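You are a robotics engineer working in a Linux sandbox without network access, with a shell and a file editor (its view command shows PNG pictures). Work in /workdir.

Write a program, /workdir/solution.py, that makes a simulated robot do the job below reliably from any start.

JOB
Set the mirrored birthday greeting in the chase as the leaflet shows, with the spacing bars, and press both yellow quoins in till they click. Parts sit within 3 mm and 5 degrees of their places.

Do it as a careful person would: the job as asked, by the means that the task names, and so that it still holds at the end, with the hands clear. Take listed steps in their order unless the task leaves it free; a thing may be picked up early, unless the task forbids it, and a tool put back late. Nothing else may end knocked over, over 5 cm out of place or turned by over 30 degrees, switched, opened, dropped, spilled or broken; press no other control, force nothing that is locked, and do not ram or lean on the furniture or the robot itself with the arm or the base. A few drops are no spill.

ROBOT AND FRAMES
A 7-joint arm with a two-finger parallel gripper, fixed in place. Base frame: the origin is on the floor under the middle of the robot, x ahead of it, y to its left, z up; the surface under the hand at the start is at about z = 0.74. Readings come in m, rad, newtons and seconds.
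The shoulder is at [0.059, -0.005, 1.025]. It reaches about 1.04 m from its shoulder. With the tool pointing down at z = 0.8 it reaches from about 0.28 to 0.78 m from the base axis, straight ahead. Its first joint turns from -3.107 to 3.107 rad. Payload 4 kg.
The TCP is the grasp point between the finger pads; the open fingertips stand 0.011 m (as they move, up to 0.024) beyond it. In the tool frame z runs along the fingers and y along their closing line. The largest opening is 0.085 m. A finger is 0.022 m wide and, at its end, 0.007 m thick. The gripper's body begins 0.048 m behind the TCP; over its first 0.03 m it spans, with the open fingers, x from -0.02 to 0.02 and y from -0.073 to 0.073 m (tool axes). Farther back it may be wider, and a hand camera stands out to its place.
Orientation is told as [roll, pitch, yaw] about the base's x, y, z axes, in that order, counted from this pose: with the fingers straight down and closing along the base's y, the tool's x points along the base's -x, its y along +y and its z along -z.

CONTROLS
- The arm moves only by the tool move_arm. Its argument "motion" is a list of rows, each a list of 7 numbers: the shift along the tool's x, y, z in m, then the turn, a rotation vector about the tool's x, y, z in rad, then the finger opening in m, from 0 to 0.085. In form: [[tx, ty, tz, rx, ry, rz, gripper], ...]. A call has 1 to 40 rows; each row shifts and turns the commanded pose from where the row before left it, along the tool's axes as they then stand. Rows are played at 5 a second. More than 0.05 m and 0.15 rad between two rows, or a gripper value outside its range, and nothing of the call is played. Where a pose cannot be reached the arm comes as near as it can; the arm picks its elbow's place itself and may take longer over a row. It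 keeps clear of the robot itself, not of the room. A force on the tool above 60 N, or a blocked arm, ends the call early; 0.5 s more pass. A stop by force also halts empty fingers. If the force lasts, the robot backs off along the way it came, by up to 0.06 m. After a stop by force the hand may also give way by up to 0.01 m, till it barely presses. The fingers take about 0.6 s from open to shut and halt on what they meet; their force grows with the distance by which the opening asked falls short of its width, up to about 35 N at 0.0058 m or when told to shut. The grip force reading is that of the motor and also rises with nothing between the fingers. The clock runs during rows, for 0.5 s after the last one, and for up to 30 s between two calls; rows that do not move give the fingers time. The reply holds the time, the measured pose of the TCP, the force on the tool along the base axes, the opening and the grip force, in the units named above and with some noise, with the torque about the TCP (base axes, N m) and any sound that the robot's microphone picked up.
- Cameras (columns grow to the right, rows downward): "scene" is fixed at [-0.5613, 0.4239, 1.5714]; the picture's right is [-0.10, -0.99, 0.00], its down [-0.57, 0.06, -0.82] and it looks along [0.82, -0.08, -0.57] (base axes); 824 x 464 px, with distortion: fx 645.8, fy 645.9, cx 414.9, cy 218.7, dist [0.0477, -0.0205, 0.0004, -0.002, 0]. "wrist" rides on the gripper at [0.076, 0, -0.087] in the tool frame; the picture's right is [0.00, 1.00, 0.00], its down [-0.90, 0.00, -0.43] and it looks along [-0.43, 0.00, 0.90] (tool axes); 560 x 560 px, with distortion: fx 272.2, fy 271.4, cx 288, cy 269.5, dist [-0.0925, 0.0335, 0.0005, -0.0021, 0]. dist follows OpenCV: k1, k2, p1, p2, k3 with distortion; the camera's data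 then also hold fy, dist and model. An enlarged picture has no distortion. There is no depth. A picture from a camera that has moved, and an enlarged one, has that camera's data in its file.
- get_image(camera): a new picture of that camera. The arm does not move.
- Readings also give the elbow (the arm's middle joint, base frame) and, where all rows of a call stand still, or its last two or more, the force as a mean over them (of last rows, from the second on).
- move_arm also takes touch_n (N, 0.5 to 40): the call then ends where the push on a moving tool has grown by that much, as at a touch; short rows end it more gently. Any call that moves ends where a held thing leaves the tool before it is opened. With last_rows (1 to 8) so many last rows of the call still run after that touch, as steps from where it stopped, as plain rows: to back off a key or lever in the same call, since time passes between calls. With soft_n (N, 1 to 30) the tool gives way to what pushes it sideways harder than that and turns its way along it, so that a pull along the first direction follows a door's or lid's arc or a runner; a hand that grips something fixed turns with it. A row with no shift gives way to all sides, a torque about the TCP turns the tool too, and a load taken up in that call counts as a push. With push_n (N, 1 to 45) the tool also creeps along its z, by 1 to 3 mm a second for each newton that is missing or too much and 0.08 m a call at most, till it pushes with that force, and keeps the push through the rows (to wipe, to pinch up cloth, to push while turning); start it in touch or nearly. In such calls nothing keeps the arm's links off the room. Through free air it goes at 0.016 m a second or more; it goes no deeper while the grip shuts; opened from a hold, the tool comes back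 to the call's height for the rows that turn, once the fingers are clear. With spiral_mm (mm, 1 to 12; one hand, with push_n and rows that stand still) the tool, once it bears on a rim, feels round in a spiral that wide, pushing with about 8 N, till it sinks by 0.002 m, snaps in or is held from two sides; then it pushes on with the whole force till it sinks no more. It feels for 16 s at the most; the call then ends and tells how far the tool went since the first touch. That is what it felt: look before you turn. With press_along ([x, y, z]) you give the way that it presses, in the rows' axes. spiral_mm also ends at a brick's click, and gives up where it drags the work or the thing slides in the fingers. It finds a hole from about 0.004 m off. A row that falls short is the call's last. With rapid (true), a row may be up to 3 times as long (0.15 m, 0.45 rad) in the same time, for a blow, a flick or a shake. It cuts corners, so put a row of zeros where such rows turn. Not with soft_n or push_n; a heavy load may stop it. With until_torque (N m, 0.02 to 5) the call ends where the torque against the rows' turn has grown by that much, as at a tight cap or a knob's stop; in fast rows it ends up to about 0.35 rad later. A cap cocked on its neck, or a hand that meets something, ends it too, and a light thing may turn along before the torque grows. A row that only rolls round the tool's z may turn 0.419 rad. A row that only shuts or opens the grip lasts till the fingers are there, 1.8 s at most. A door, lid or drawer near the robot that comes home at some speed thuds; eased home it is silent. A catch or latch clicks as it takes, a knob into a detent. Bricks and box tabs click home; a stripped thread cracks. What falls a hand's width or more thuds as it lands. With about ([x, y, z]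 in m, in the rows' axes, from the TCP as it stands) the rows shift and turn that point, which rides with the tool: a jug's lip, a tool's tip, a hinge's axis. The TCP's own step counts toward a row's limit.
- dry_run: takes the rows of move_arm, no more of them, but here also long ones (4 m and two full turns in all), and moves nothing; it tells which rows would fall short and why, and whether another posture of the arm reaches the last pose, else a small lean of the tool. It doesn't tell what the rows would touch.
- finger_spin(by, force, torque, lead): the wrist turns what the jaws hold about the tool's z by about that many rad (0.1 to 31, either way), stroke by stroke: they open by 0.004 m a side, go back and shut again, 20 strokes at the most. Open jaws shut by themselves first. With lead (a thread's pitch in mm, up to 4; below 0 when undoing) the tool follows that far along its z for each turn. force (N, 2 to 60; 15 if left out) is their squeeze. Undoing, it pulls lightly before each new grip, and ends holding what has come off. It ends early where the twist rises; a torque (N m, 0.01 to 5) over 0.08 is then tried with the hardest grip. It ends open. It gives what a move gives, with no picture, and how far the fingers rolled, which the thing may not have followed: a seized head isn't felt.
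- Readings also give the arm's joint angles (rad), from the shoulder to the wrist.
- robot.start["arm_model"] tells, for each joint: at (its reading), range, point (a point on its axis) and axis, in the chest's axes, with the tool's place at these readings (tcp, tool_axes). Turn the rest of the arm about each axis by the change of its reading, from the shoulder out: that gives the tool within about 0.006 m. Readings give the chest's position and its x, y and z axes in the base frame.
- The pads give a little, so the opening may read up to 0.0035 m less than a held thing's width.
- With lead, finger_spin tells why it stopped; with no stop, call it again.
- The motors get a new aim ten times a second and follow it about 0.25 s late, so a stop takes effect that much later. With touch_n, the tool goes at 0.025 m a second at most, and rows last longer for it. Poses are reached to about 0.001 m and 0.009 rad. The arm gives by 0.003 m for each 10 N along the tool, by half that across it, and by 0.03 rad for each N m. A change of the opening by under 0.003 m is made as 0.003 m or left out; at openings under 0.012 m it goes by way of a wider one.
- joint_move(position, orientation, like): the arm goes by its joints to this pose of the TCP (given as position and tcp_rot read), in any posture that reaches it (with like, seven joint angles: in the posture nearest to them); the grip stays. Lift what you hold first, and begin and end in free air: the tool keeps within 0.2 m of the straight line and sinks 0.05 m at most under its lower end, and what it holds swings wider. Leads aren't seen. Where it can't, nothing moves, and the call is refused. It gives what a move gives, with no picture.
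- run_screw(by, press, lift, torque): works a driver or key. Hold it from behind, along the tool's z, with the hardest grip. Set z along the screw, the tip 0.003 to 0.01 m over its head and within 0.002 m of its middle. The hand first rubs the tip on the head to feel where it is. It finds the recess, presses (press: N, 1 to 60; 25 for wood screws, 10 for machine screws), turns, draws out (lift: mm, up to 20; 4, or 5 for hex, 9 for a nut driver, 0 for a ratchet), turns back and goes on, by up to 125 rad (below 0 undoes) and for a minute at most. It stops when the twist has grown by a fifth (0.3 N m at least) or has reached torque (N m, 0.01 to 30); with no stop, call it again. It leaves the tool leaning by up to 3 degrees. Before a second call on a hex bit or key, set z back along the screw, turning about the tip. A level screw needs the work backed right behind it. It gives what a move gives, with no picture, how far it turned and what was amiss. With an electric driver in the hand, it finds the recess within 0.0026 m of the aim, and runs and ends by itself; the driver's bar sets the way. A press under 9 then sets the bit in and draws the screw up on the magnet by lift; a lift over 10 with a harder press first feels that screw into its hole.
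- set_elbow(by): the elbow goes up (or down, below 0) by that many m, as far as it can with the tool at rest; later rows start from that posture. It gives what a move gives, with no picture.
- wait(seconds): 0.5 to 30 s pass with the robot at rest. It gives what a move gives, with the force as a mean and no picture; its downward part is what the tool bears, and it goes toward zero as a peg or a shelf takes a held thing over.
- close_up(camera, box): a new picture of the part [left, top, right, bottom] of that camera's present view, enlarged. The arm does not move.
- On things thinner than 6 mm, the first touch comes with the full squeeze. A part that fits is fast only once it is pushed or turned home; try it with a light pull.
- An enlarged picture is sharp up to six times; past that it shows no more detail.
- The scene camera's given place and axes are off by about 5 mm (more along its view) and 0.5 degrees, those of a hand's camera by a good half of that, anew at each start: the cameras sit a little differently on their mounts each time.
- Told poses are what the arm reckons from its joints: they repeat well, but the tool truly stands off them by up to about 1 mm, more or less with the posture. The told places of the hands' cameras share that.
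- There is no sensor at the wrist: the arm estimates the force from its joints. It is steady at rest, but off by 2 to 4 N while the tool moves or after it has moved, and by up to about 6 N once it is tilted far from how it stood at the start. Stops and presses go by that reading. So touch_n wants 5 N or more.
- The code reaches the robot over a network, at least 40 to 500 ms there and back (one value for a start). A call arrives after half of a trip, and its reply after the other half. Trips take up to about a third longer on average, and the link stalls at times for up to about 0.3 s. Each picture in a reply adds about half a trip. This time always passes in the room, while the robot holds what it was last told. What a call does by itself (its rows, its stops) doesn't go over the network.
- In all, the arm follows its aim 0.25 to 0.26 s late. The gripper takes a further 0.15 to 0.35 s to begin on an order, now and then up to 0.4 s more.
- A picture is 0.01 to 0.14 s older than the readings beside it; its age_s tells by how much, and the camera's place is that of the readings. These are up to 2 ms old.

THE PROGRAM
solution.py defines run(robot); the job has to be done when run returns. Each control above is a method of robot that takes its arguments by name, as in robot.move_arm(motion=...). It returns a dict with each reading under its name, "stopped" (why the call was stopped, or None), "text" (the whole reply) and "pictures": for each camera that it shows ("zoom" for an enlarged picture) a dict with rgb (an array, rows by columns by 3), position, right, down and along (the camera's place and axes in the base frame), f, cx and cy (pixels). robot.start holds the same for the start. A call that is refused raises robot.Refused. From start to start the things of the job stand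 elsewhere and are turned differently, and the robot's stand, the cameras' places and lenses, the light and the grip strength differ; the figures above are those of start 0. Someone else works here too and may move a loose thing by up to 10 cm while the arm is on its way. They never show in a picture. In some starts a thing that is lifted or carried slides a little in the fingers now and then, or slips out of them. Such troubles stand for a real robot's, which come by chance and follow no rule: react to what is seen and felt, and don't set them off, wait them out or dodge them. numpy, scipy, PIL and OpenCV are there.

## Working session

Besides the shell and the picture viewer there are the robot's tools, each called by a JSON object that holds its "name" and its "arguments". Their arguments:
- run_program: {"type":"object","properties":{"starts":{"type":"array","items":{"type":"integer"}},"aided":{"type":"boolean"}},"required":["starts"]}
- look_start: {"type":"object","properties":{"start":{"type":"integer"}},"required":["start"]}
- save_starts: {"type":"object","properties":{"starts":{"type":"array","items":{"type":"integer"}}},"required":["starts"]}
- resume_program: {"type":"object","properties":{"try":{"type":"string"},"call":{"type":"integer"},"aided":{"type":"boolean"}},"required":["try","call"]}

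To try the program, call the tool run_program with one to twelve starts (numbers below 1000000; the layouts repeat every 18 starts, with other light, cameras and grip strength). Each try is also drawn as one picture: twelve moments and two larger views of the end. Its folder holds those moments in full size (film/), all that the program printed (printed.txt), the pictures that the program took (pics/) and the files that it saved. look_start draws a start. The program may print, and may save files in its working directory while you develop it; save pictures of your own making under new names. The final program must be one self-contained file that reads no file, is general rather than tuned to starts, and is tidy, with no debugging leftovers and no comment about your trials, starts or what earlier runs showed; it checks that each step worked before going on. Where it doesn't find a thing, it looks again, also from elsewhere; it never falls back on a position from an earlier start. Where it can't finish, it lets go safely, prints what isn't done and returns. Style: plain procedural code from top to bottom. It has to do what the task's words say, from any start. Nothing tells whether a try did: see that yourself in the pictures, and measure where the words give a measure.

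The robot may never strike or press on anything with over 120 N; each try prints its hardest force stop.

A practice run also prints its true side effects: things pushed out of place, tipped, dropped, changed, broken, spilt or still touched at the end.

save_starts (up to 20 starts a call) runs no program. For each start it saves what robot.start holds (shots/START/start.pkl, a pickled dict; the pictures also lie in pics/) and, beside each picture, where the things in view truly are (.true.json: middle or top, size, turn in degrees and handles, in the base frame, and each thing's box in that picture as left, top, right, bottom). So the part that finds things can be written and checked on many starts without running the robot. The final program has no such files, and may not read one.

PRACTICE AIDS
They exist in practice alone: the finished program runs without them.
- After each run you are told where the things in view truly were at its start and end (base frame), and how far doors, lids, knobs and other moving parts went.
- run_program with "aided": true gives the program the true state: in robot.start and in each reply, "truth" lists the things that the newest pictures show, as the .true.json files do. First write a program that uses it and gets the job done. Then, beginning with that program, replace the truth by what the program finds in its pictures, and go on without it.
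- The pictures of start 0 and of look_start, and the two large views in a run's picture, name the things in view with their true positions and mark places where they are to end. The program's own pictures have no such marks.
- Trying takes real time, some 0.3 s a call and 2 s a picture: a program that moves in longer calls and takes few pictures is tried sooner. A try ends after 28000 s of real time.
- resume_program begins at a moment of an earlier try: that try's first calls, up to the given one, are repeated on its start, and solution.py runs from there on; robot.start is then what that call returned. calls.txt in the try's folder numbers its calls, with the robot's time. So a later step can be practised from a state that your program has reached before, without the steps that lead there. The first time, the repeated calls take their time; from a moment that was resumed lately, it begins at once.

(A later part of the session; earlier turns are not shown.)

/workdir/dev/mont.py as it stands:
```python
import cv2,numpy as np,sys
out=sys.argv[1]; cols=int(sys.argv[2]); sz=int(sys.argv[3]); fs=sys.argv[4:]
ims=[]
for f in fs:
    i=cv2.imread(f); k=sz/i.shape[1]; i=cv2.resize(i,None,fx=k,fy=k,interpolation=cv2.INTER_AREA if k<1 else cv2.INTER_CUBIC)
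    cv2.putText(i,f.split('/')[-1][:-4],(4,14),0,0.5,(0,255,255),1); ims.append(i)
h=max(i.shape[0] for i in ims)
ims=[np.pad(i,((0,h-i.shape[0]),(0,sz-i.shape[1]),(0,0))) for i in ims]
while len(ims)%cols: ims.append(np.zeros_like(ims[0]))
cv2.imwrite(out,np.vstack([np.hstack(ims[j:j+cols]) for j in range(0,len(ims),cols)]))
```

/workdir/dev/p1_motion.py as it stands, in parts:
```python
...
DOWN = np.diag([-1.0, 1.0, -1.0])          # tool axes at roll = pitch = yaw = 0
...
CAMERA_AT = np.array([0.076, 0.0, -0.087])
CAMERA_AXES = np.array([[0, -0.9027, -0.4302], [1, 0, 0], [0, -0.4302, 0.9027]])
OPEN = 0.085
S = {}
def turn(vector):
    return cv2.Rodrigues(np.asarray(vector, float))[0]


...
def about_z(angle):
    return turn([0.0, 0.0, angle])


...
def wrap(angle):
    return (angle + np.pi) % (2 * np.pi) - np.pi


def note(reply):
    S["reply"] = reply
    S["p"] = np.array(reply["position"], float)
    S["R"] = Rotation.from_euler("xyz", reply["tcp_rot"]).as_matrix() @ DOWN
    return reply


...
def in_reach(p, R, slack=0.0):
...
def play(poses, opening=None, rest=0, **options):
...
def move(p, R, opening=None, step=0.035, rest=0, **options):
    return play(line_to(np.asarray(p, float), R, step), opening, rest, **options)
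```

View /workdir/v/quoin.png

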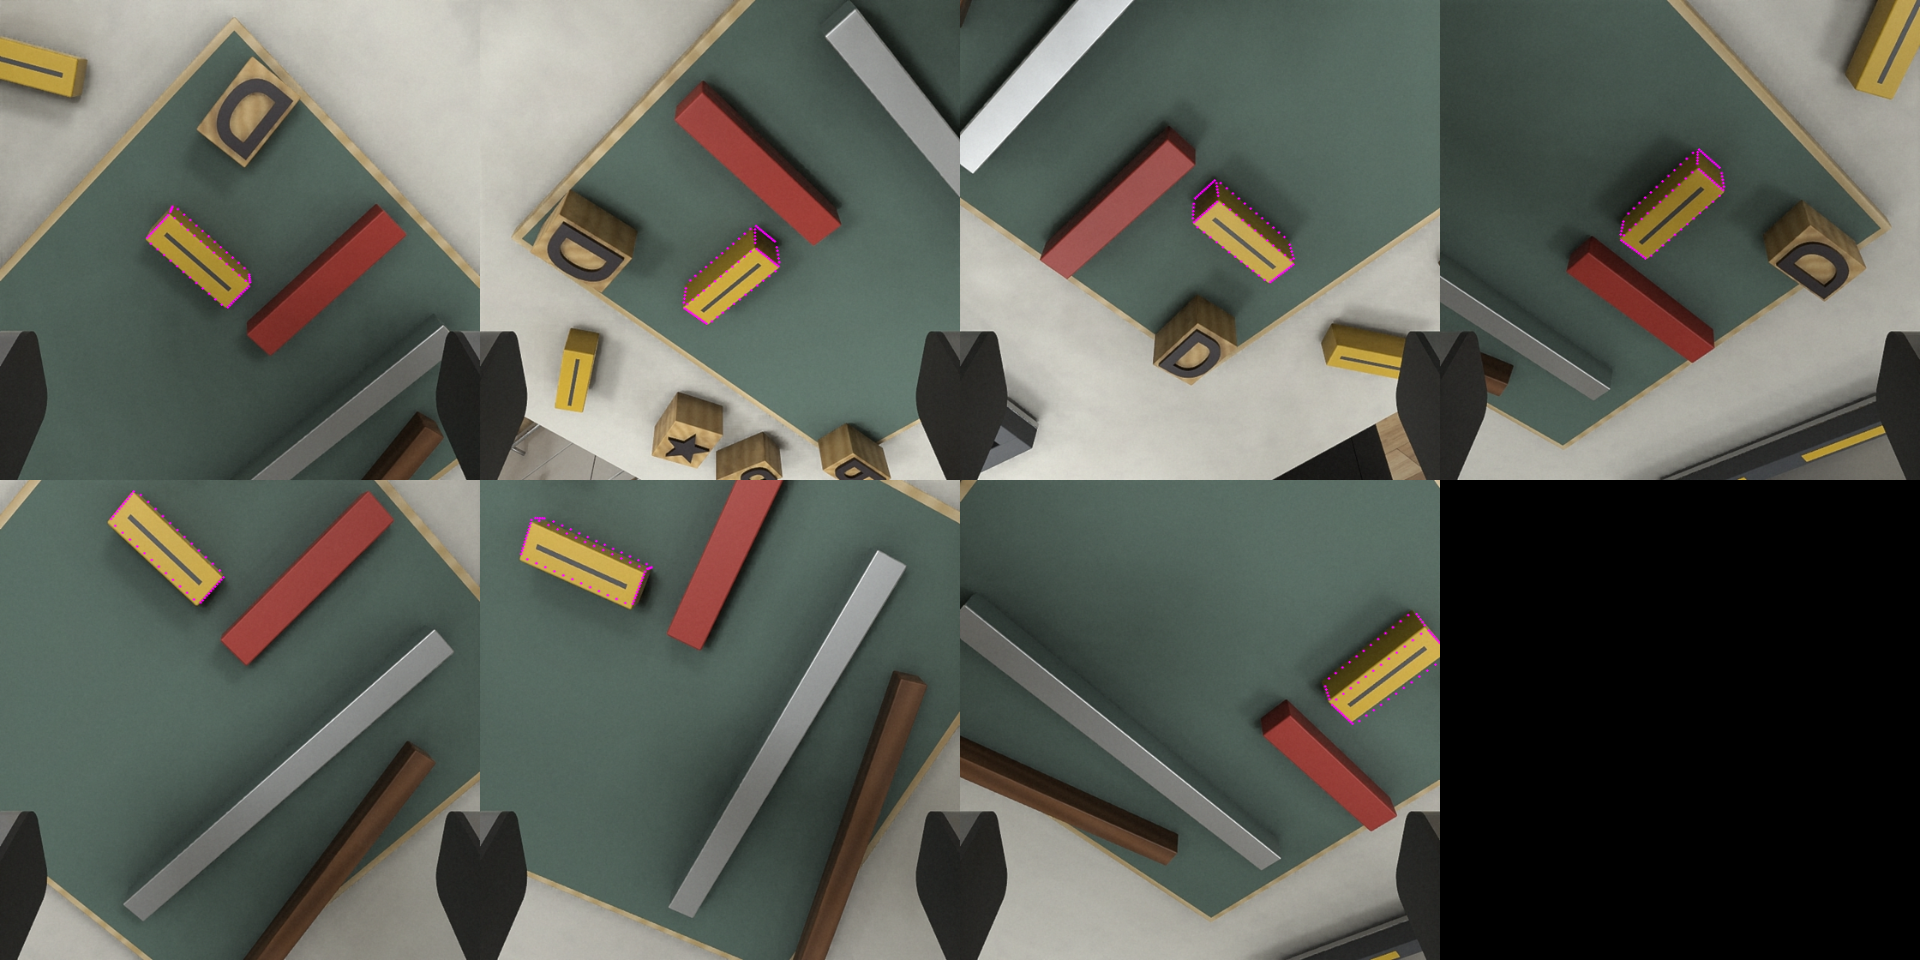

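```bash
cd /workdir && cat > dev/t_base.py <<'EOF'

import pickle
LOG=[]
def pix(P):
    cam=S['robot'].start['pictures']['wrist']
    q=(S['R']@CAMERA_AXES).T@(np.array(P)-S['p']-S['R']@CAMERA_AT)
    K=np.array([[cam['f'],0,cam['cx']],[0,cam['fy'],cam['cy']],[0,0,1]])
    return cv2.projectPoints(q[None],np.zeros(3),np.zeros(3),K,cam['dist'])[0].ravel()
def snap(tag,box):
    r=S['robot'].close_up(camera='wrist',box=[int(b) for b in box])
    LOG.append((tag,r['pictures']['zoom'],{k:v for k,v in S['reply'].items() if k not in('truth','pictures')},r.get('truth')))
    return r.get('truth')
def snap_at(tag,P,half):
    u=np.clip(pix(P),half,560-half); return snap(tag,[u[0]-half,u[1]-half,u[0]+half,u[1]+half])
def show(tag):
    r=S['reply']; print(tag,r['time_s'],'p',np.round(S['p']*1e3,1),'F',r['ft_force'],'w',r['width'],r['stopped'],[l for l in r['text'].split('\n') if 'sound' in l or 'click' in l or 'thud' in l])
def begin(robot):
    S['robot']=robot; note(robot.start); S['aim']=(S['p'],S['R']); S['opening']=OPEN
def normalise(p):
    az=np.arctan2(p[1],p[0]-0.06)
    note(S['robot'].joint_move(position=[float(x) for x in p],orientation=[0.0,0.0,float(wrap(az-np.pi/2))],like=[float(az),0.4,0,1.5,0,1.2,1.57]))
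    S['aim']=(S['p'],S['R'])
def cam_to(C,yaw,lean=(0,0,0)):
    R=turn(lean)@about_z(yaw)@DOWN; p=np.array(C)-R@CAMERA_AT
    if not in_reach(p,R): print('out of reach',C,yaw); return False
    move(p,R,rest=3); return True
def tip(w): return 0.011+np.sqrt(0.0575**2-(0.037-(0.0854-w)/2)**2)-0.044
EOF
cat > dev/t_exp1.py <<'EOF'
def run(robot):
    begin(robot)
    C=np.array([.4245,.381,.76]); cy=np.radians(34.4); Q=about_z(cy)
    az=np.arctan2(C[1],C[0]-.06)
    normalise([0.06+0.42*np.cos(az),0.42*np.sin(az),1.05])
    W=lambda x,y,z: C+Q@np.array([x,y,z])
    R=about_z(cy-np.pi)@DOWN
    # floor height, wall height
    for x,y in ((0,0),(0,0.0645)):
        move(W(x,y,0.03+tip(0)),R,0.0,rest=3)
        move(W(x,y,-0.025+tip(0)),R,step=.003,touch_n=6); show('touch'); print('tip z',S['p'][2]-tip(0))
        move(W(x,y,0.03+tip(0)),R)
    # mobility: push the +y wall from inside
    move(W(0,.035,0.03+tip(0)),R); move(W(0,.04,-0.008+tip(0)),R,rest=2)
    for n in (6,12,25):
        move(W(0,.06,-0.008+tip(0)),R,step=.003,touch_n=n); show('push'); print('local',(S['p']-C)@Q*1e3)
        move(W(0,.04,-0.008+tip(0)),R,rest=2)
    move(W(0,.04,0.12),R,OPEN)
    cam_to(C+[0,0,.3],cy-np.pi/2); print(snap_at('c',C,150))
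    cam_to([.5,.12,1.0],-1.57); T=snap_at('q',[.5,.1,.76],120)
    for t in T: print(t)
    q=[t for t in T if 'quoin' in t['name']][0]
    c=np.array(q['centre']); a=np.radians(q['yaw']); long_x=q['size'][0]>q['size'][1]
    yaw=a+(np.pi/2 if long_x else 0); Rq=about_z(yaw)@DOWN
    top=q['foot_top_z'][1]
    move([*c[:2],top+.05],Rq,0.06); move([*c[:2],top-.005+tip(.048)],Rq,step=.01,rest=1); play([],0.044,rest=5); show('grip')
    move([*c[:2],top+.07],Rq)
    Rp=about_z(cy-np.pi/2)@DOWN
    h=q['foot_top_z'][1]-q['foot_top_z'][0]
    move(W(.046,-.0492,.07),Rp); move(W(.046,-.0492,h-.005+tip(.048)+.003),Rp,rest=2); print(snap_at('held',W(.046,-.0492,0),80))
    for k in range(14):
        ok=move(S['aim'][0]-[0,0,.0015],Rp,rest=2); show('down'); print('  foot z',S['p'][2]-tip(.048)+.005-h)
        if not ok or abs(S['reply']['ft_force'][2])>10: break
    play([],0.06,rest=4); move(W(.046,-.0492,.06),Rp,rest=2); print(snap_at('rel',W(.046,-.0492,0),80))
    play([],0.0,rest=4)
    move(W(.046,-.0492,-.01+tip(0)),Rp,step=.003,touch_n=6); show('press0')
    for k in range(12):
        ok=move(S['aim'][0]-[0,0,.0015],Rp,rest=2); show('press'); print('  tip z',S['p'][2]-tip(0))
        if not ok or abs(S['reply']['ft_force'][2])>45: break
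    print(S['reply']['text'])
    move(W(.046,-.0492,.08),Rp,OPEN,rest=4); print(snap_at('done',W(.046,-.0492,0),80))
EOF
cat dev/p1_motion.py dev/t_base.py dev/t_exp1.py > solution.py
```

```text
(no output)
```

{"name": "run_program", "arguments": {"starts": [3], "aided": true}}

```text
start 3: the program crashed; ended at 43 s after 20 calls; force stops 0; side effects: none; picture: runs/008_start3/film.png
truly, at the start (base frame, m): steel chase middle [0.425, 0.381, 0.75], turned 34.0 degrees; star block middle [0.502, 0.018, 0.752], turned -26.0 degrees; letter h block middle [0.158, 0.572, 0.761], turned -48.0 degrees; letter a block middle [0.098, 0.585, 0.761], turned 29.0 degrees; letter p block middle [0.136, 0.449, 0.761], turned -145.0 degrees; letter p block middle [0.539, -0.015, 0.752], turned -56.0 degrees; letter y block middle [0.261, 0.573, 0.761], turned 28.0 degrees; star block middle [0.286, 0.633, 0.757], turned 19.0 degrees; letter b block middle [0.321, 0.528, 0.761], turned 158.0 degrees; letter i block middle [0.086, 0.489, 0.761], turned 15.0 degrees; letter r block middle [0.602, 0.002, 0.761], turned 46.0 degrees; letter t block middle [0.129, 0.528, 0.761], turned -148.0 degrees; letter h block middle [0.133, 0.677, 0.761], turned -11.0 degrees; letter d block middle [0.461, 0.163, 0.761], turned 51.0 degrees; letter a block middle [0.186, 0.477, 0.761], turned -180.0 degrees; letter y block middle [0.217, 0.647, 0.761], turned -39.0 degrees
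truly, at the end (base frame, m): steel chase middle [0.423, 0.384, 0.75], turned 34.0 degrees; star block middle [0.502, 0.018, 0.752], turned -26.0 degrees; letter h block middle [0.158, 0.572, 0.761], turned -48.0 degrees; letter a block middle [0.098, 0.585, 0.761], turned 29.0 degrees; letter p block middle [0.136, 0.449, 0.761], turned -145.0 degrees; letter p block middle [0.539, -0.015, 0.752], turned -56.0 degrees; letter y block middle [0.261, 0.573, 0.761], turned 28.0 degrees; star block middle [0.286, 0.633, 0.757], turned 19.0 degrees; letter b block middle [0.321, 0.528, 0.761], turned 158.0 degrees; letter i block middle [0.086, 0.489, 0.761], turned 15.0 degrees; letter r block middle [0.602, 0.002, 0.761], turned 46.0 degrees; letter t block middle [0.129, 0.528, 0.761], turned -148.0 degrees; letter h block middle [0.133, 0.677, 0.761], turned -11.0 degrees; letter d block middle [0.461, 0.163, 0.761], turned 51.0 degrees; letter a block middle [0.186, 0.477, 0.761], turned -180.0 degrees; letter y block middle [0.217, 0.647, 0.761], turned -39.0 degrees
, 'tilt': 0, 'foot_top_z': [0.74, 0.763]}
{'name': 'letter h block', 'centre': [0.158, 0.572, 0.761], 'size': [0.024, 0.036, 0.023], 'yaw': -48.0, 'tilt': 0, 'foot_top_z': [0.749, 0.772]}
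{'name': 'letter a block', 'centre': [0.098, 0.585, 0.761], 'size': [0.027, 0.036, 0.023], 'yaw': 29.0, 'tilt': 0, 'foot_top_z': [0.749, 0.772]}
{'name': 'letter p block', 'centre': [0.136, 0.449, 0.761], 'size': [0.021, 0.036, 0.023], 'yaw': -145.0, 'tilt': 0, 'foot_top_z': [0.749, 0.772]}
{'name': 'letter p block', 'centre': [0.539, -0.015, 0.752], 'size': [0.021, 0.036, 0.023], 'yaw': -56.0, 'tilt': 0, 'foot_top_z': [0.74, 0.763]}
{'name': 'letter y block', 'centre': [0.261, 0.573, 0.761], 'size': [0.026, 0.036, 0.023], 'yaw': 28.0, 'tilt': 0, 'foot_top_z': [0.749, 0.772]}
{'name': 'star block', 'centre': [0.286, 0.633, 0.757], 'size': [0.03, 0.036, 0.023], 'yaw': 19.0, 'tilt': 18, 'foot_top_z': [0.74, 0.775]}
{'name': 'letter b block', 'centre': [0.321, 0.528, 0.761], 'size': [0.022, 0.036, 0.023], 'yaw': 158.0, 'tilt': 0, 'foot_top_z': [0.749, 0.772]}
{'name': 'letter i block', 'centre': [0.086, 0.489, 0.761], 'size': [0.012, 0.036, 0.023], 'yaw': 15.0, 'tilt': 0, 'foot_top_z': [0.749, 0.772]}
{'name': 'letter r block', 'centre': [0.602, 0.002, 0.761], 'size': [0.023, 0.036, 0.023], 'yaw': 46.0, 'tilt': 0, 'foot_top_z': [0.749, 0.772]}
{'name': 'letter t block', 'centre': [0.129, 0.528, 0.761], 'size': [0.02, 0.036, 0.023], 'yaw': -148.0, 'tilt': 0, 'foot_top_z': [0.749, 0.772]}
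{'name': 'letter h block', 'centre': [0.133, 0.677, 0.761], 'size': [0.024, 0.036, 0.023], 'yaw': -11.0, 'tilt': 0, 'foot_top_z': [0.749, 0.772]}
{'name': 'letter d block', 'centre': [0.461, 0.163, 0.761], 'size': [0.025, 0.036, 0.023], 'yaw': 51.0, 'tilt': 0, 'foot_top_z': [0.749, 0.772]}
{'name': 'letter a block', 'centre': [0.186, 0.477, 0.761], 'size': [0.027, 0.036, 0.023], 'yaw': -180.0, 'tilt': 0, 'foot_top_z': [0.749, 0.772]}
{'name': 'letter y block', 'centre': [0.217, 0.647, 0.761], 'size': [0.026, 0.036, 0.023], 'yaw': -39.0, 'tilt': 0, 'foot_top_z': [0.749, 0.772]}
Traceback (most recent call last):
  File "solution.py", line 157, in run
    q=[t for t in T if 'quoin' in t['name']][0]
      ~~~~~~~~~~~~~~~~~~~~~~~~~~~~~~~~~~~~~~^^^
IndexError: list index out of range
```

```bash
cd /workdir && head -12 runs/008_start3/printed.txt | cut -c1-300; cd dev; python3 m2.py 2>&1 | grep -v "med res"
```

```text
touch 11.9 p [424.8 379.8 770. ] F [0.2, -1.0, 3.7] w 0.0 stopped in row 17: the force on the tool changed by as much as was asked; the commanded pose now lies on the row's line, as far along as the tool got []
tip z 0.7457832192447006
touch 18.4 p [388.1 433.4 783.7] F [-0.4, -0.5, 1.3] w 0.0 stopped in row 13: the force on the tool changed by as much as was asked; the commanded pose now lies on the row's line, as far along as the tool got []
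tip z 0.7594832192447005
push 24.0 p [398.3 419.9 776.4] F [-0.1, -0.5, 0.0] w 0.0 stopped in row 5: the force on the tool changed by as much as was asked; the commanded pose now lies on the row's line, as far along as the tool got []
local [ 0.35924278 46.89905057 16.4       ]
push 27.7 p [398.  419.5 776.3] F [0.9, -1.0, 0.5] w 0.0 stopped in row 7: the force on the tool changed by as much as was asked; the commanded pose now lies on the row's line, as far along as the tool got []
local [-0.11427807 46.73849527 16.3       ]
push 31.3 p [394.7 426.7 778.2] F [3.6, -6.5, 4.8] w 0.0 None []
local [ 1.23060981 54.54370357 18.2       ]
[{'name': 'steel chase', 'centre': [0.423, 0.384, 0.75], 'size': [0.225, 0.143, 0.02], 'yaw': 34.0, 'tilt': 0, 'foot_top_z': [0.74, 0.76]}, {'name': 'star block', 'centre': [0.502, 0.018, 0.752], 'size': [0.03, 0.036, 0.023], 'yaw': -26.0, 'tilt': 0, 'foot_top_z': [0.74, 0.763]}, {'name': 'letter h 
{'name': 'steel chase', 'centre': [0.423, 0.384, 0.75], 'size': [0.225, 0.143, 0.02], 'yaw': 34.0, 'tilt': 0, 'foot_top_z': [0.74, 0.76]}
he [ -0.87  -0.     0.58  -0.45   0.29 -12.65  -0.  ] c [423.87 380.63 760.08] rot [ 0.08  0.09 35.18] dims [111.42  70.94  98.07  57.48  19.77  71.47 -67.66 -60.54 -13.76   0.72]
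red [536.52 196.87 763.37] [ -0.33  -0.78 135.77] [82.81 15.3  13.43]
grey [628.43 187.75 763.13] [  0.03  -0.02 134.79] [194.36  13.49  13.21]
quoin [524.66 140.73 766.24] [-0.06 -0.47 47.52] [47.24 15.59 18.44 14.04 47.51]
quoin2 [440.67  67.37 757.14] [-0.01 -0.05 75.86] [47.12 15.45 15.78 16.17 47.54]
brown [689.4  206.93 763.82] [ -0.05  -0.98 -31.57] [179.    11.55  13.33]
```

```bash
cd /workdir && python3 - <<'EOF'
s=open('dev/t_exp1.py').read()
a=s.index("    # floor height"); b=s.index("    yaw=a+")
s=s[:a]+"""    robot.get_image(camera='wrist')
    cam_to([.56,.14,1.0],-1.57); r=robot.get_image(camera='wrist')
    for t in r['truth']:
        if 'block' not in t['name']: print(t)
    q=dict(foot_top_z=[.749,.7665]); c=np.array([.525,.141,0]); a=np.radians(46.9); long_x=True
"""+s[b:]
s=s.replace("print(snap_at(","(snap_at(")
open('dev/t_exp1.py','w').write(s)
EOF
cat dev/p1_motion.py dev/t_base.py dev/t_exp1.py > solution.py
```

```text
(no output)
```

{"name": "run_program", "arguments": {"starts": [3], "aided": true}}

```text
start 3: the program ran to its end; ended at 61 s after 35 calls; force stops 0; side effects: none; picture: runs/009_start3/film.png
truly, at the start (base frame, m): steel chase middle [0.425, 0.381, 0.75], turned 34.0 degrees; star block middle [0.502, 0.018, 0.752], turned -26.0 degrees; letter h block middle [0.158, 0.572, 0.761], turned -48.0 degrees; letter a block middle [0.098, 0.585, 0.761], turned 29.0 degrees; letter p block middle [0.136, 0.449, 0.761], turned -145.0 degrees; letter p block middle [0.539, -0.015, 0.752], turned -56.0 degrees; letter y block middle [0.261, 0.573, 0.761], turned 28.0 degrees; star block middle [0.286, 0.633, 0.757], turned 19.0 degrees; letter b block middle [0.321, 0.528, 0.761], turned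 158.0 degrees; letter i block middle [0.086, 0.489, 0.761], turned 15.0 degrees; letter r block middle [0.602, 0.002, 0.761], turned 46.0 degrees; letter t block middle [0.129, 0.528, 0.761], turned -148.0 degrees; letter h block middle [0.133, 0.677, 0.761], turned -11.0 degrees; letter d block middle [0.461, 0.163, 0.761], turned 51.0 degrees; letter a block middle [0.186, 0.477, 0.761], turned -180.0 degrees; letter y block middle [0.217, 0.647, 0.761], turned -39.0 degrees
truly, at the end (base frame, m): steel chase middle [0.425, 0.381, 0.75], turned 34.0 degrees; star block middle [0.502, 0.018, 0.752], turned -26.0 degrees; letter h block middle [0.158, 0.572, 0.761], turned -48.0 degrees; letter a block middle [0.098, 0.585, 0.761], turned 29.0 degrees; letter p block middle [0.136, 0.449, 0.761], turned -145.0 degrees; letter p block middle [0.539, -0.015, 0.752], turned -56.0 degrees; letter y block middle [0.261, 0.573, 0.761], turned 28.0 degrees; star block middle [0.286, 0.633, 0.757], turned 19.0 degrees; letter b block middle [0.321, 0.528, 0.761], turned 158.0 degrees; letter i block middle [0.086, 0.489, 0.761], turned 15.0 degrees; letter r block middle [0.602, 0.002, 0.761], turned 46.0 degrees; letter t block middle [0.129, 0.528, 0.761], turned -148.0 degrees; letter h block middle [0.133, 0.677, 0.761], turned -11.0 degrees; letter d block middle [0.461, 0.163, 0.761], turned 51.0 degrees; letter a block middle [0.186, 0.477, 0.761], turned -180.0 degrees; letter y block middle [0.217, 0.647, 0.761], turned -39.0 degrees
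{'name': 'steel chase', 'centre': [0.425, 0.381, 0.75], 'size': [0.225, 0.143, 0.02], 'yaw': 34.0, 'tilt': 0, 'foot_top_z': [0.74, 0.76]}
grip 16.3 p [526.  142.7 782.5] F [0.2, -0.9, 1.1] w 0.048 None []
down 25.9 p [489.6 367.6 795.6] F [0.0, -0.4, 0.7] w 0.048 None []
  foot z 0.761589817464991
down 27.3 p [489.8 367.4 794.4] F [-0.2, -0.1, -0.2] w 0.048 None []
  foot z 0.760389817464991
down 28.7 p [489.9 367.6 792.2] F [-0.2, 0.5, 0.4] w 0.048 None []
  foot z 0.758189817464991
down 30.1 p [489.8 367.8 791.5] F [-0.8, 0.4, 0.8] w 0.048 None []
  foot z 0.757489817464991
down 31.5 p [489.7 367.6 789.3] F [-0.9, 0.6, 0.7] w 0.048 None []
  foot z 0.755289817464991
down 32.9 p [489.9 367.7 788.3] F [-0.3, -0.1, 1.1] w 0.048 None []
  foot z 0.754289817464991
down 34.2 p [489.7 367.8 786.7] F [-0.3, -0.1, 1.1] w 0.048 None []
  foot z 0.752689817464991
down 35.6 p [489.9 367.9 784.5] F [-0.6, 0.7, 0.3] w 0.048 None []
  foot z 0.750489817464991
down 37.1 p [489.9 368.1 783.3] F [0.4, -0.3, -0.1] w 0.048 None []
  foot z 0.749289817464991
down 38.5 p [489.5 367.7 782. ] F [-0.4, -0.4, 0.8] w 0.048 None []
  foot z 0.747989817464991
down 39.9 p [489.8 367.9 781.5] F [-1.2, -0.6, 3.8] w 0.048 None []
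  foot z 0.747489817464991
down 41.3 p [490.  368.  781.3] F [-1.5, -0.8, 5.7] w 0.048 None []
  foot z 0.747289817464991
down 42.7 p [490.  368.1 781.3] F [-2.5, -1.6, 9.0] w 0.048 None []
  foot z 0.747289817464991
press0 52.6 p [489.3 366.8 787.9] F [-1.5, -1.4, 1.1] w 0.0 stopped in row 11: the force on the tool changed by as much as was asked; the commanded pose now lies on the row's line, as far along as the tool got []
press 54.0 p [489.6 366.6 787.2] F [-0.1, -1.2, 1.2] w 0.0 None []
  tip z 0.7629832192447006
press 55.5 p [489.6 366.6 787.1] F [-0.7, -1.9, 4.0] w 0.0 None []
  tip z 0.7628832192447006
press 56.9 p [489.6 366.6 787.1] F [-1.3, -2.2, 5.6] w 0.0 None []
  tip z 0.7628832192447006
press 58.3 p [489.6 366.6 787.1] F [-2.2, -3.2, 9.0] w 0.0 None []
  tip z 0.7628832192447006
time_s: 58.3
position: [0.4896, 0.3666, 0.7871]
tcp_rot: [0.005, 0.002, -0.969]
ft_force: [-2.2, -3.2, 9.0]
mean force: [-2.25, -3.12, 8.97]
ft_torque: [0.14, -0.12, 0.09]
width: 0.0
grip_force: 28.9
joint angles: [0.719, 0.867, 0.03, 1.395, -0.031, 0.874, 1.492]
elbow: [0.305, 0.207, 1.2971]
joints allow a turn about the tool's z of: [5.236, -2.269]
chest position: [-0.0003, -0.0001, 1.0248]
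chest axes: [[1.0, 0.0, 0.0002], [0.0, 1.0, 0.0002], [-0.0002, -0.0002, 1.0]]
```

```bash
cd /workdir && cut -c1-170 runs/009_start3/printed.txt | head -70; python3 dev/mont.py v/a.png 3 500 runs/009_start3/pics/*zoom*.png
```

```text
{'name': 'steel chase', 'centre': [0.425, 0.381, 0.75], 'size': [0.225, 0.143, 0.02], 'yaw': 34.0, 'tilt': 0, 'foot_top_z': [0.74, 0.76]}
grip 16.3 p [526.  142.7 782.5] F [0.2, -0.9, 1.1] w 0.048 None []
down 25.9 p [489.6 367.6 795.6] F [0.0, -0.4, 0.7] w 0.048 None []
  foot z 0.761589817464991
down 27.3 p [489.8 367.4 794.4] F [-0.2, -0.1, -0.2] w 0.048 None []
  foot z 0.760389817464991
down 28.7 p [489.9 367.6 792.2] F [-0.2, 0.5, 0.4] w 0.048 None []
  foot z 0.758189817464991
down 30.1 p [489.8 367.8 791.5] F [-0.8, 0.4, 0.8] w 0.048 None []
  foot z 0.757489817464991
down 31.5 p [489.7 367.6 789.3] F [-0.9, 0.6, 0.7] w 0.048 None []
  foot z 0.755289817464991
down 32.9 p [489.9 367.7 788.3] F [-0.3, -0.1, 1.1] w 0.048 None []
  foot z 0.754289817464991
down 34.2 p [489.7 367.8 786.7] F [-0.3, -0.1, 1.1] w 0.048 None []
  foot z 0.752689817464991
down 35.6 p [489.9 367.9 784.5] F [-0.6, 0.7, 0.3] w 0.048 None []
  foot z 0.750489817464991
down 37.1 p [489.9 368.1 783.3] F [0.4, -0.3, -0.1] w 0.048 None []
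  foot z 0.749289817464991
down 38.5 p [489.5 367.7 782. ] F [-0.4, -0.4, 0.8] w 0.048 None []
  foot z 0.747989817464991
down 39.9 p [489.8 367.9 781.5] F [-1.2, -0.6, 3.8] w 0.048 None []
  foot z 0.747489817464991
down 41.3 p [490.  368.  781.3] F [-1.5, -0.8, 5.7] w 0.048 None []
  foot z 0.747289817464991
down 42.7 p [490.  368.1 781.3] F [-2.5, -1.6, 9.0] w 0.048 None []
  foot z 0.747289817464991
press0 52.6 p [489.3 366.8 787.9] F [-1.5, -1.4, 1.1] w 0.0 stopped in row 11: the force on the tool changed by as much as was asked; the commanded pose now lies on the r
press 54.0 p [489.6 366.6 787.2] F [-0.1, -1.2, 1.2] w 0.0 None []
  tip z 0.7629832192447006
press 55.5 p [489.6 366.6 787.1] F [-0.7, -1.9, 4.0] w 0.0 None []
  tip z 0.7628832192447006
press 56.9 p [489.6 366.6 787.1] F [-1.3, -2.2, 5.6] w 0.0 None []
  tip z 0.7628832192447006
press 58.3 p [489.6 366.6 787.1] F [-2.2, -3.2, 9.0] w 0.0 None []
  tip z 0.7628832192447006
time_s: 58.3
position: [0.4896, 0.3666, 0.7871]
tcp_rot: [0.005, 0.002, -0.969]
ft_force: [-2.2, -3.2, 9.0]
mean force: [-2.25, -3.12, 8.97]
ft_torque: [0.14, -0.12, 0.09]
width: 0.0
grip_force: 28.9
joint angles: [0.719, 0.867, 0.03, 1.395, -0.031, 0.874, 1.492]
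elbow: [0.305, 0.207, 1.2971]
joints allow a turn about the tool's z of: [5.236, -2.269]
chest position: [-0.0003, -0.0001, 1.0248]
chest axes: [[1.0, 0.0, 0.0002], [0.0, 1.0, 0.0002], [-0.0002, -0.0002, 1.0]]
```

```bash
cd /workdir && tail -8 runs/009_start3/calls.txt | cut -c1-200; cat > dev/t_exp2.py <<'EOF'
def run(robot):
    begin(robot); S['opening']=0
    for n in (12,20,28,36,45):
        r=note(robot.move_arm(motion=[[0,0,0,0,0,0,0]]*12,push_n=n)); show('push %d'%n)
        print([l for l in r['text'].split('\n') if l.split(':')[0] not in r])
    print(r['text'])
    S['aim']=(S['p'],S['R'])
    move(S['p']+[0,0,.06],S['R'],OPEN,rest=3); snap_at('d',S['p']-[0,0,.085],70)
EOF
cat dev/p1_motion.py dev/t_base.py dev/t_exp2.py > solution.py
```

```text
28 49.6 s move_arm
29 52.6 s move_arm
30 54.0 s move_arm
31 55.5 s move_arm
32 56.9 s move_arm
33 58.3 s move_arm
34 60.3 s move_arm
35 60.6 s close_up
```

{"name": "resume_program", "arguments": {"try": "009_start3", "call": 33}}

```text
start 3: the program crashed; ended at 76 s after 6 calls; force stops 0; side effects: none; picture: runs/010_start3/film.png
truly, at the start (base frame, m): steel chase middle [0.425, 0.381, 0.75], turned 34.0 degrees; star block middle [0.502, 0.018, 0.752], turned -26.0 degrees; letter h block middle [0.158, 0.572, 0.761], turned -48.0 degrees; letter a block middle [0.098, 0.585, 0.761], turned 29.0 degrees; letter p block middle [0.136, 0.449, 0.761], turned -145.0 degrees; letter p block middle [0.539, -0.015, 0.752], turned -56.0 degrees; letter y block middle [0.261, 0.573, 0.761], turned 28.0 degrees; star block middle [0.286, 0.633, 0.757], turned 19.0 degrees; letter b block middle [0.321, 0.528, 0.761], turned 158.0 degrees; letter i block middle [0.086, 0.489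, 0.761], turned 15.0 degrees; letter r block middle [0.602, 0.002, 0.761], turned 46.0 degrees; letter t block middle [0.129, 0.528, 0.761], turned -148.0 degrees; letter h block middle [0.133, 0.677, 0.761], turned -11.0 degrees; letter d block middle [0.461, 0.163, 0.761], turned 51.0 degrees; letter a block middle [0.186, 0.477, 0.761], turned -180.0 degrees; letter y block middle [0.217, 0.647, 0.761], turned -39.0 degrees
truly, at the end (base frame, m): steel chase middle [0.425, 0.381, 0.75], turned 34.0 degrees; star block middle [0.502, 0.018, 0.752], turned -26.0 degrees; letter h block middle [0.158, 0.572, 0.761], turned -48.0 degrees; letter a block middle [0.098, 0.585, 0.761], turned 29.0 degrees; letter p block middle [0.136, 0.449, 0.761], turned -145.0 degrees; letter p block middle [0.539, -0.015, 0.752], turned -56.0 degrees; letter y block middle [0.261, 0.573, 0.761], turned 28.0 degrees; star block middle [0.286, 0.633, 0.757], turned 19.0 degrees; letter b block middle [0.321, 0.528, 0.761], turned 158.0 degrees; letter i block middle [0.086, 0.489, 0.761], turned 15.0 degrees; letter r block middle [0.602, 0.002, 0.761], turned 46.0 degrees; letter t block middle [0.129, 0.528, 0.761], turned -148.0 degrees; letter h block middle [0.133, 0.677, 0.761], turned -11.0 degrees; letter d block middle [0.461, 0.163, 0.761], turned 51.0 degrees; letter a block middle [0.186, 0.477, 0.761], turned -180.0 degrees; letter y block middle [0.217, 0.647, 0.761], turned -39.0 degrees
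push 12 61.5 p [489.6 367.  787. ] F [-3.2, -3.9, 12.3] w 0.0 None []
[]
push 20 64.7 p [489.6 367.1 787. ] F [-5.0, -5.6, 18.9] w 0.0 None []
[]
push 28 67.9 p [489.6 367.1 786.9] F [-8.0, -8.0, 28.8] w 0.0 None []
[]
push 36 71.1 p [489.7 367.1 786.9] F [-9.9, -9.8, 35.4] w 0.0 None []
[]
push 45 74.3 p [489.7 367.1 786.9] F [-12.8, -12.3, 45.4] w 0.0 None []
[]
time_s: 74.3
position: [0.4897, 0.3671, 0.7869]
tcp_rot: [0.009, 0.003, -0.969]
ft_force: [-12.8, -12.3, 45.4]
mean force: [-12.55, -12.11, 44.45]
ft_torque: [-0.07, 0.15, 0.13]
width: 0.0
grip_force: 28.5
joint angles: [0.714, 0.869, 0.021, 1.395, -0.026, 0.871, 1.489]
elbow: [0.306, 0.2062, 1.296]
joints allow a turn about the tool's z of: [5.236, -2.269]
chest position: [-0.0008, -0.0008, 1.0246]
chest axes: [[1.0, 0.0, 0.001], [0.0, 1.0, 0.0008], [-0.001, -0.0008, 1.0]]
Traceback (most recent call last):
  File "solution.py", line 143, in run
    move(S['p']+[0,0,.06],S['R'],OPEN,rest=3); snap_at('d',S['p']-[0,0,.085],70)
                                               ~~~~~~~^^^^^^^^^^^^^^^^^^^^^^^^^^
  File "solution.py", line 122, in snap_at
    u=np.clip(pix(P),half,560-half); return snap(tag,[u[0]-half,u[1]-half,u[0]+half,u[1]+half])
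              ~~~^^^
  File "solution.py", line 113, in pix
    cam=S['robot'].start['pictures']['wrist']
        ~~~~~~~~~~~~~~~~~~~~~~~~~~~~^^^^^^^^^
KeyError: 'wrist'
```

View /workdir/v/a.png

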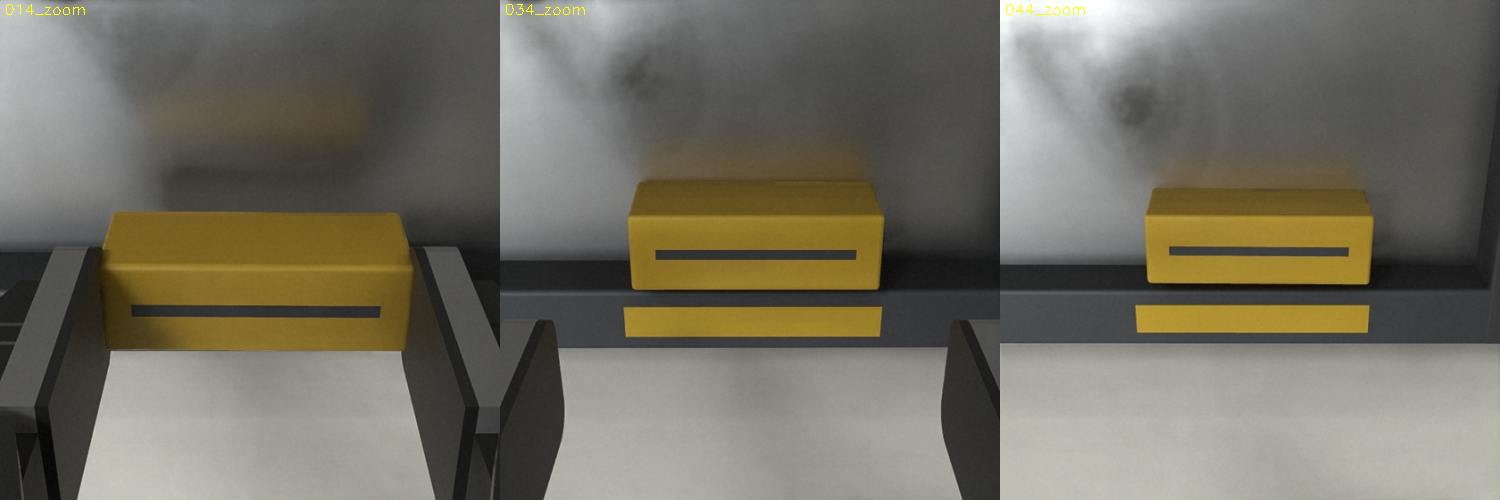

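```bash
cd /workdir && ls runs/003_start3/pics runs/004_start3/pics | tr '\n' ' '; grep -n -i -E "click|sound|thud" -r runs/009_start3/printed.txt runs/010_start3/printed.txt | head
```

```text
runs/003_start3/pics: 000_scene.json 000_scene.png 000_wrist.json 000_wrist.png 001_zoom.json 001_zoom.png 002_zoom.json 002_zoom.png 003_zoom.json 003_zoom.png 004_zoom.json 004_zoom.png 005_zoom.json 005_zoom.png 006_zoom.json 006_zoom.png 007_zoom.json 007_zoom.png 008_zoom.json 008_zoom.png 009_zoom.json 009_zoom.png  runs/004_start3/pics: 000_scene.json 000_scene.png 000_wrist.json 000_wrist.png 003_wrist.json 003_wrist.png 004_zoom.json 004_zoom.png 005_zoom.json 005_zoom.png 006_zoom.json 006_zoom.png 008_zoom.json 008_zoom.png 009_zoom.json 009_zoom.png 010_zoom.json 010_zoom.png 
```

```bash
cd /workdir && python3 - <<'EOF'
s=open('dev/t_base.py').read()
s=s.replace("""    cam=S['robot'].start['pictures']['wrist']
""","""    cam=dict(f=272.2,fy=271.4,cx=288,cy=269.5,dist=np.array([-0.0925,0.0335,0.0005,-0.0021,0]))
""").replace("""[l for l in r['text'].split('\\n') if 'sound' in l or 'click' in l or 'thud' in l]""","""[(k,r[k]) for k in r if k not in ('stopped','text','time_s','position','tcp_rot','ft_force','ft_torque','width','grip_force','joint angles','elbow','chest position','chest axes','mean force','pictures','truth') and 'joints allow' not in k],[l for l in r['text'].split('\\n') if l.split(':')[0] not in r]""")
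open('dev/t_base.py','w').write(s)
EOF
cat > dev/t_exp2.py <<'EOF'
def run(robot):
    begin(robot)
    C=np.array([.4245,.381,.76]); cy=np.radians(34.4); Q=about_z(cy)
    W=lambda x,y,z: C+Q@np.array([x,y,z])
    Rp=about_z(cy-np.pi/2)@DOWN
    move(W(.046,-.022,.05),Rp,0.0,rest=2); move(W(.046,-.022,-.006+tip(0)),Rp,rest=2)
    move(W(.046,-.033,-.006+tip(0)),Rp,step=.002,touch_n=5); show('side'); print((S['p']-C)@Q)
    move(W(.046,-.024,-.006+tip(0)),Rp); move(W(.046,-.03,.06),Rp,rest=3); snap_at('a',W(.046,-.0492,0),70)
    move(W(.046,-.0492,.04),Rp)
    move(W(.046,-.0492,-.01+tip(0)),Rp,step=.003,touch_n=6); show('press0')
    for n in (12,20,28,36,45):
        r=note(robot.move_arm(motion=[[0,0,0,0,0,0,0]]*8,push_n=n)); show('push %d'%n)
    S['aim']=(S['p'],S['R'])
    move(S['p']+[0,0,.06],S['R'],OPEN,rest=3); snap_at('d',S['p']-[0,0,.085],70)
EOF
cat dev/p1_motion.py dev/t_base.py dev/t_exp2.py > solution.py
```

```text
(no output)
```

{"name": "resume_program", "arguments": {"try": "009_start3", "call": 35}}

```text
start 3: the program ran to its end; ended at 87 s after 15 calls; force stops 0; side effects: none; picture: runs/011_start3/film.png
truly, at the start (base frame, m): steel chase middle [0.425, 0.381, 0.75], turned 34.0 degrees; star block middle [0.502, 0.018, 0.752], turned -26.0 degrees; letter h block middle [0.158, 0.572, 0.761], turned -48.0 degrees; letter a block middle [0.098, 0.585, 0.761], turned 29.0 degrees; letter p block middle [0.136, 0.449, 0.761], turned -145.0 degrees; letter p block middle [0.539, -0.015, 0.752], turned -56.0 degrees; letter y block middle [0.261, 0.573, 0.761], turned 28.0 degrees; star block middle [0.286, 0.633, 0.757], turned 19.0 degrees; letter b block middle [0.321, 0.528, 0.761], turned 158.0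 degrees; letter i block middle [0.086, 0.489, 0.761], turned 15.0 degrees; letter r block middle [0.602, 0.002, 0.761], turned 46.0 degrees; letter t block middle [0.129, 0.528, 0.761], turned -148.0 degrees; letter h block middle [0.133, 0.677, 0.761], turned -11.0 degrees; letter d block middle [0.461, 0.163, 0.761], turned 51.0 degrees; letter a block middle [0.186, 0.477, 0.761], turned -180.0 degrees; letter y block middle [0.217, 0.647, 0.761], turned -39.0 degrees
truly, at the end (base frame, m): steel chase middle [0.425, 0.381, 0.75], turned 34.0 degrees; star block middle [0.502, 0.018, 0.752], turned -26.0 degrees; letter h block middle [0.158, 0.572, 0.761], turned -48.0 degrees; letter a block middle [0.098, 0.585, 0.761], turned 29.0 degrees; letter p block middle [0.136, 0.449, 0.761], turned -145.0 degrees; letter p block middle [0.539, -0.015, 0.752], turned -56.0 degrees; letter y block middle [0.261, 0.573, 0.761], turned 28.0 degrees; star block middle [0.286, 0.633, 0.757], turned 19.0 degrees; letter b block middle [0.321, 0.528, 0.761], turned 158.0 degrees; letter i block middle [0.086, 0.489, 0.761], turned 15.0 degrees; letter r block middle [0.602, 0.002, 0.761], turned 46.0 degrees; letter t block middle [0.129, 0.528, 0.761], turned -148.0 degrees; letter h block middle [0.133, 0.677, 0.761], turned -11.0 degrees; letter d block middle [0.461, 0.163, 0.761], turned 51.0 degrees; letter a block middle [0.186, 0.477, 0.761], turned -180.0 degrees; letter y block middle [0.217, 0.647, 0.761], turned -39.0 degrees
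side 66.3 p [479.8 381.8 778.4] F [-2.0, 1.7, 1.7] w 0.0 None [] []
[ 0.04608075 -0.03058258  0.0184    ]
press0 73.0 p [489.8 366.3 787.2] F [-0.5, -0.4, 1.3] w 0.0 stopped in row 7: the force on the tool changed by as much as was asked; the commanded pose now lies on the row's line, as far along as the tool got [('stopped in row 7', "the force on the tool changed by as much as was asked; the commanded pose now lies on the row's line, as far along as the tool got")] []
push 12 75.4 p [489.3 367.4 786.7] F [-4.7, -0.2, 11.6] w 0.0 None [('heard', 'snap')] []
push 20 77.8 p [489.4 367.5 786.6] F [-7.1, -3.4, 20.3] w 0.0 None [] []
push 28 80.2 p [489.5 367.5 786.6] F [-8.0, -4.8, 27.9] w 0.0 None [] []
push 36 82.6 p [489.5 367.5 786.6] F [-10.4, -6.9, 36.2] w 0.0 None [] []
push 45 85.0 p [489.5 367.4 786.5] F [-12.9, -9.1, 44.5] w 0.0 None [] []
```

```bash
cd /workdir/dev && cat > sc.py <<'EOF'
import numpy as np, cv2, pickle
out=[]
for st in range(18):
    s=pickle.load(open(f'/workdir/shots/{st}/start.pkl','rb')); p=s['pictures']['scene']
    R=np.array([p['right'],p['down'],p['along']]).T
    xs=np.arange(-.2,1.1,.004); ys=np.arange(-.9,.9,.004)
    P=np.stack([*np.meshgrid(xs,ys),np.full((len(ys),len(xs)),.749)],-1)
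    q=(P-p['position'])@R; uv=(q[...,:2]/np.maximum(q[...,2:],.01)*p['f']+[p['cx'],p['cy']]).astype('f')
    o=cv2.remap(p['rgb'],uv,None,cv2.INTER_LINEAR)
    L=np.log(cv2.GaussianBlur(o.astype('f'),(0,0),1)+4); ok=o.sum(2)>30
    im=np.log(p['rgb'].astype('f')+4); br=im.sum(2); w=np.median((im-im.mean(2,keepdims=True))[br>np.percentile(br,60)],0)
    L=L-w
    g=((L[...,1]-L[...,0]>.10)&(L[...,1]-L[...,2]>-.0)&ok).astype('u1')
    g=cv2.morphologyEx(g,cv2.MORPH_OPEN,np.ones((3,3))); g=cv2.morphologyEx(g,cv2.MORPH_CLOSE,np.ones((11,11)))
    o=o[...,::-1].copy(); txt=[]
    for c in cv2.findContours(g,0,2)[0]:
        if cv2.contourArea(c)>500:
            r=cv2.minAreaRect(c); cv2.polylines(o,[np.int32(cv2.boxPoints(r))],True,(0,0,255)); txt.append((round(xs[0]+r[0][0]*.004,3),round(ys[0]+r[0][1]*.004,3),round(r[1][0]*4),round(r[1][1]*4)))
    print(st,np.round(w,2),txt)
    out.append(o[::-1])
cv2.imwrite('/workdir/v/a.png',np.vstack([np.hstack(out[i:i+6]) for i in (0,6,12)]))
EOF
python3 sc.py
```

```text
0 [ 0.06 -0.   -0.05] [(np.float64(0.315), np.float64(0.477), 215, 229), (np.float64(0.704), np.float64(0.086), 212, 223)]
1 [ 0.02  0.02 -0.04] [(np.float64(0.422), np.float64(0.112), 232, 219), (np.float64(0.424), np.float64(-0.454), 228, 216)]
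2 [ 0.07  0.01 -0.08] [(np.float64(0.233), np.float64(0.589), 223, 238), (np.float64(0.641), np.float64(0.179), 226, 235)]
3 [ 0.05  0.01 -0.06] [(np.float64(0.178), np.float64(0.562), 226, 237), (np.float64(0.597), np.float64(0.163), 221, 229)]
4 [-0.    0.01 -0.01] [(np.float64(0.355), np.float64(0.47), 219, 226), (np.float64(0.751), np.float64(0.073), 221, 229)]
5 [ 0.04  0.02 -0.07] [(np.float64(0.333), np.float64(0.543), 225, 237), (np.float64(0.738), np.float64(0.136), 223, 235)]
6 [ 0.08 -0.   -0.07] [(np.float64(0.474), np.float64(0.148), 224, 220), (np.float64(0.478), np.float64(-0.42), 232, 220)]
7 [ 0.05 -0.   -0.05] [(np.float64(0.486), np.float64(0.2), 224, 220), (np.float64(0.484), np.float64(-0.368), 232, 224)]
8 [ 0.03  0.02 -0.05] [(np.float64(0.223), np.float64(0.52), 225, 236), (np.float64(0.623), np.float64(0.117), 221, 229)]
9 [ 0.05  0.02 -0.07] [(np.float64(0.242), np.float64(0.53), 221, 232), (np.float64(0.639), np.float64(0.125), 224, 233)]
10 [ 0.01  0.02 -0.02] [(np.float64(0.486), np.float64(0.256), 232, 220), (np.float64(0.486), np.float64(-0.312), 232, 220)]
11 [ 0.01  0.01 -0.02] [(np.float64(0.333), np.float64(0.475), 221, 235), (np.float64(0.738), np.float64(0.07), 221, 232)]
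12 [ 0.02 -0.   -0.02] [(np.float64(0.27), np.float64(0.482), 226, 238), (np.float64(0.693), np.float64(0.074), 224, 235)]
13 [ 0.06  0.02 -0.08] [(np.float64(0.233), np.float64(0.605), 223, 234), (np.float64(0.622), np.float64(0.198), 221, 226)]
14 [ 0.1  -0.   -0.09] [(np.float64(0.232), np.float64(0.595), 222, 232), (np.float64(0.627), np.float64(0.193), 221, 235)]
15 [ 0.    0.02 -0.02] [(np.float64(0.498), np.float64(0.243), 234, 224), (np.float64(0.494), np.float64(-0.332), 240, 220)]
16 [ 0.07  0.01 -0.08] [(np.float64(0.285), np.float64(0.493), 223, 232), (np.float64(0.681), np.float64(0.097), 224, 234)]
17 [ 0.03  0.01 -0.04] [(np.float64(0.309), np.float64(0.527), 221, 235), (np.float64(0.715), np.float64(0.123), 223, 232)]
```

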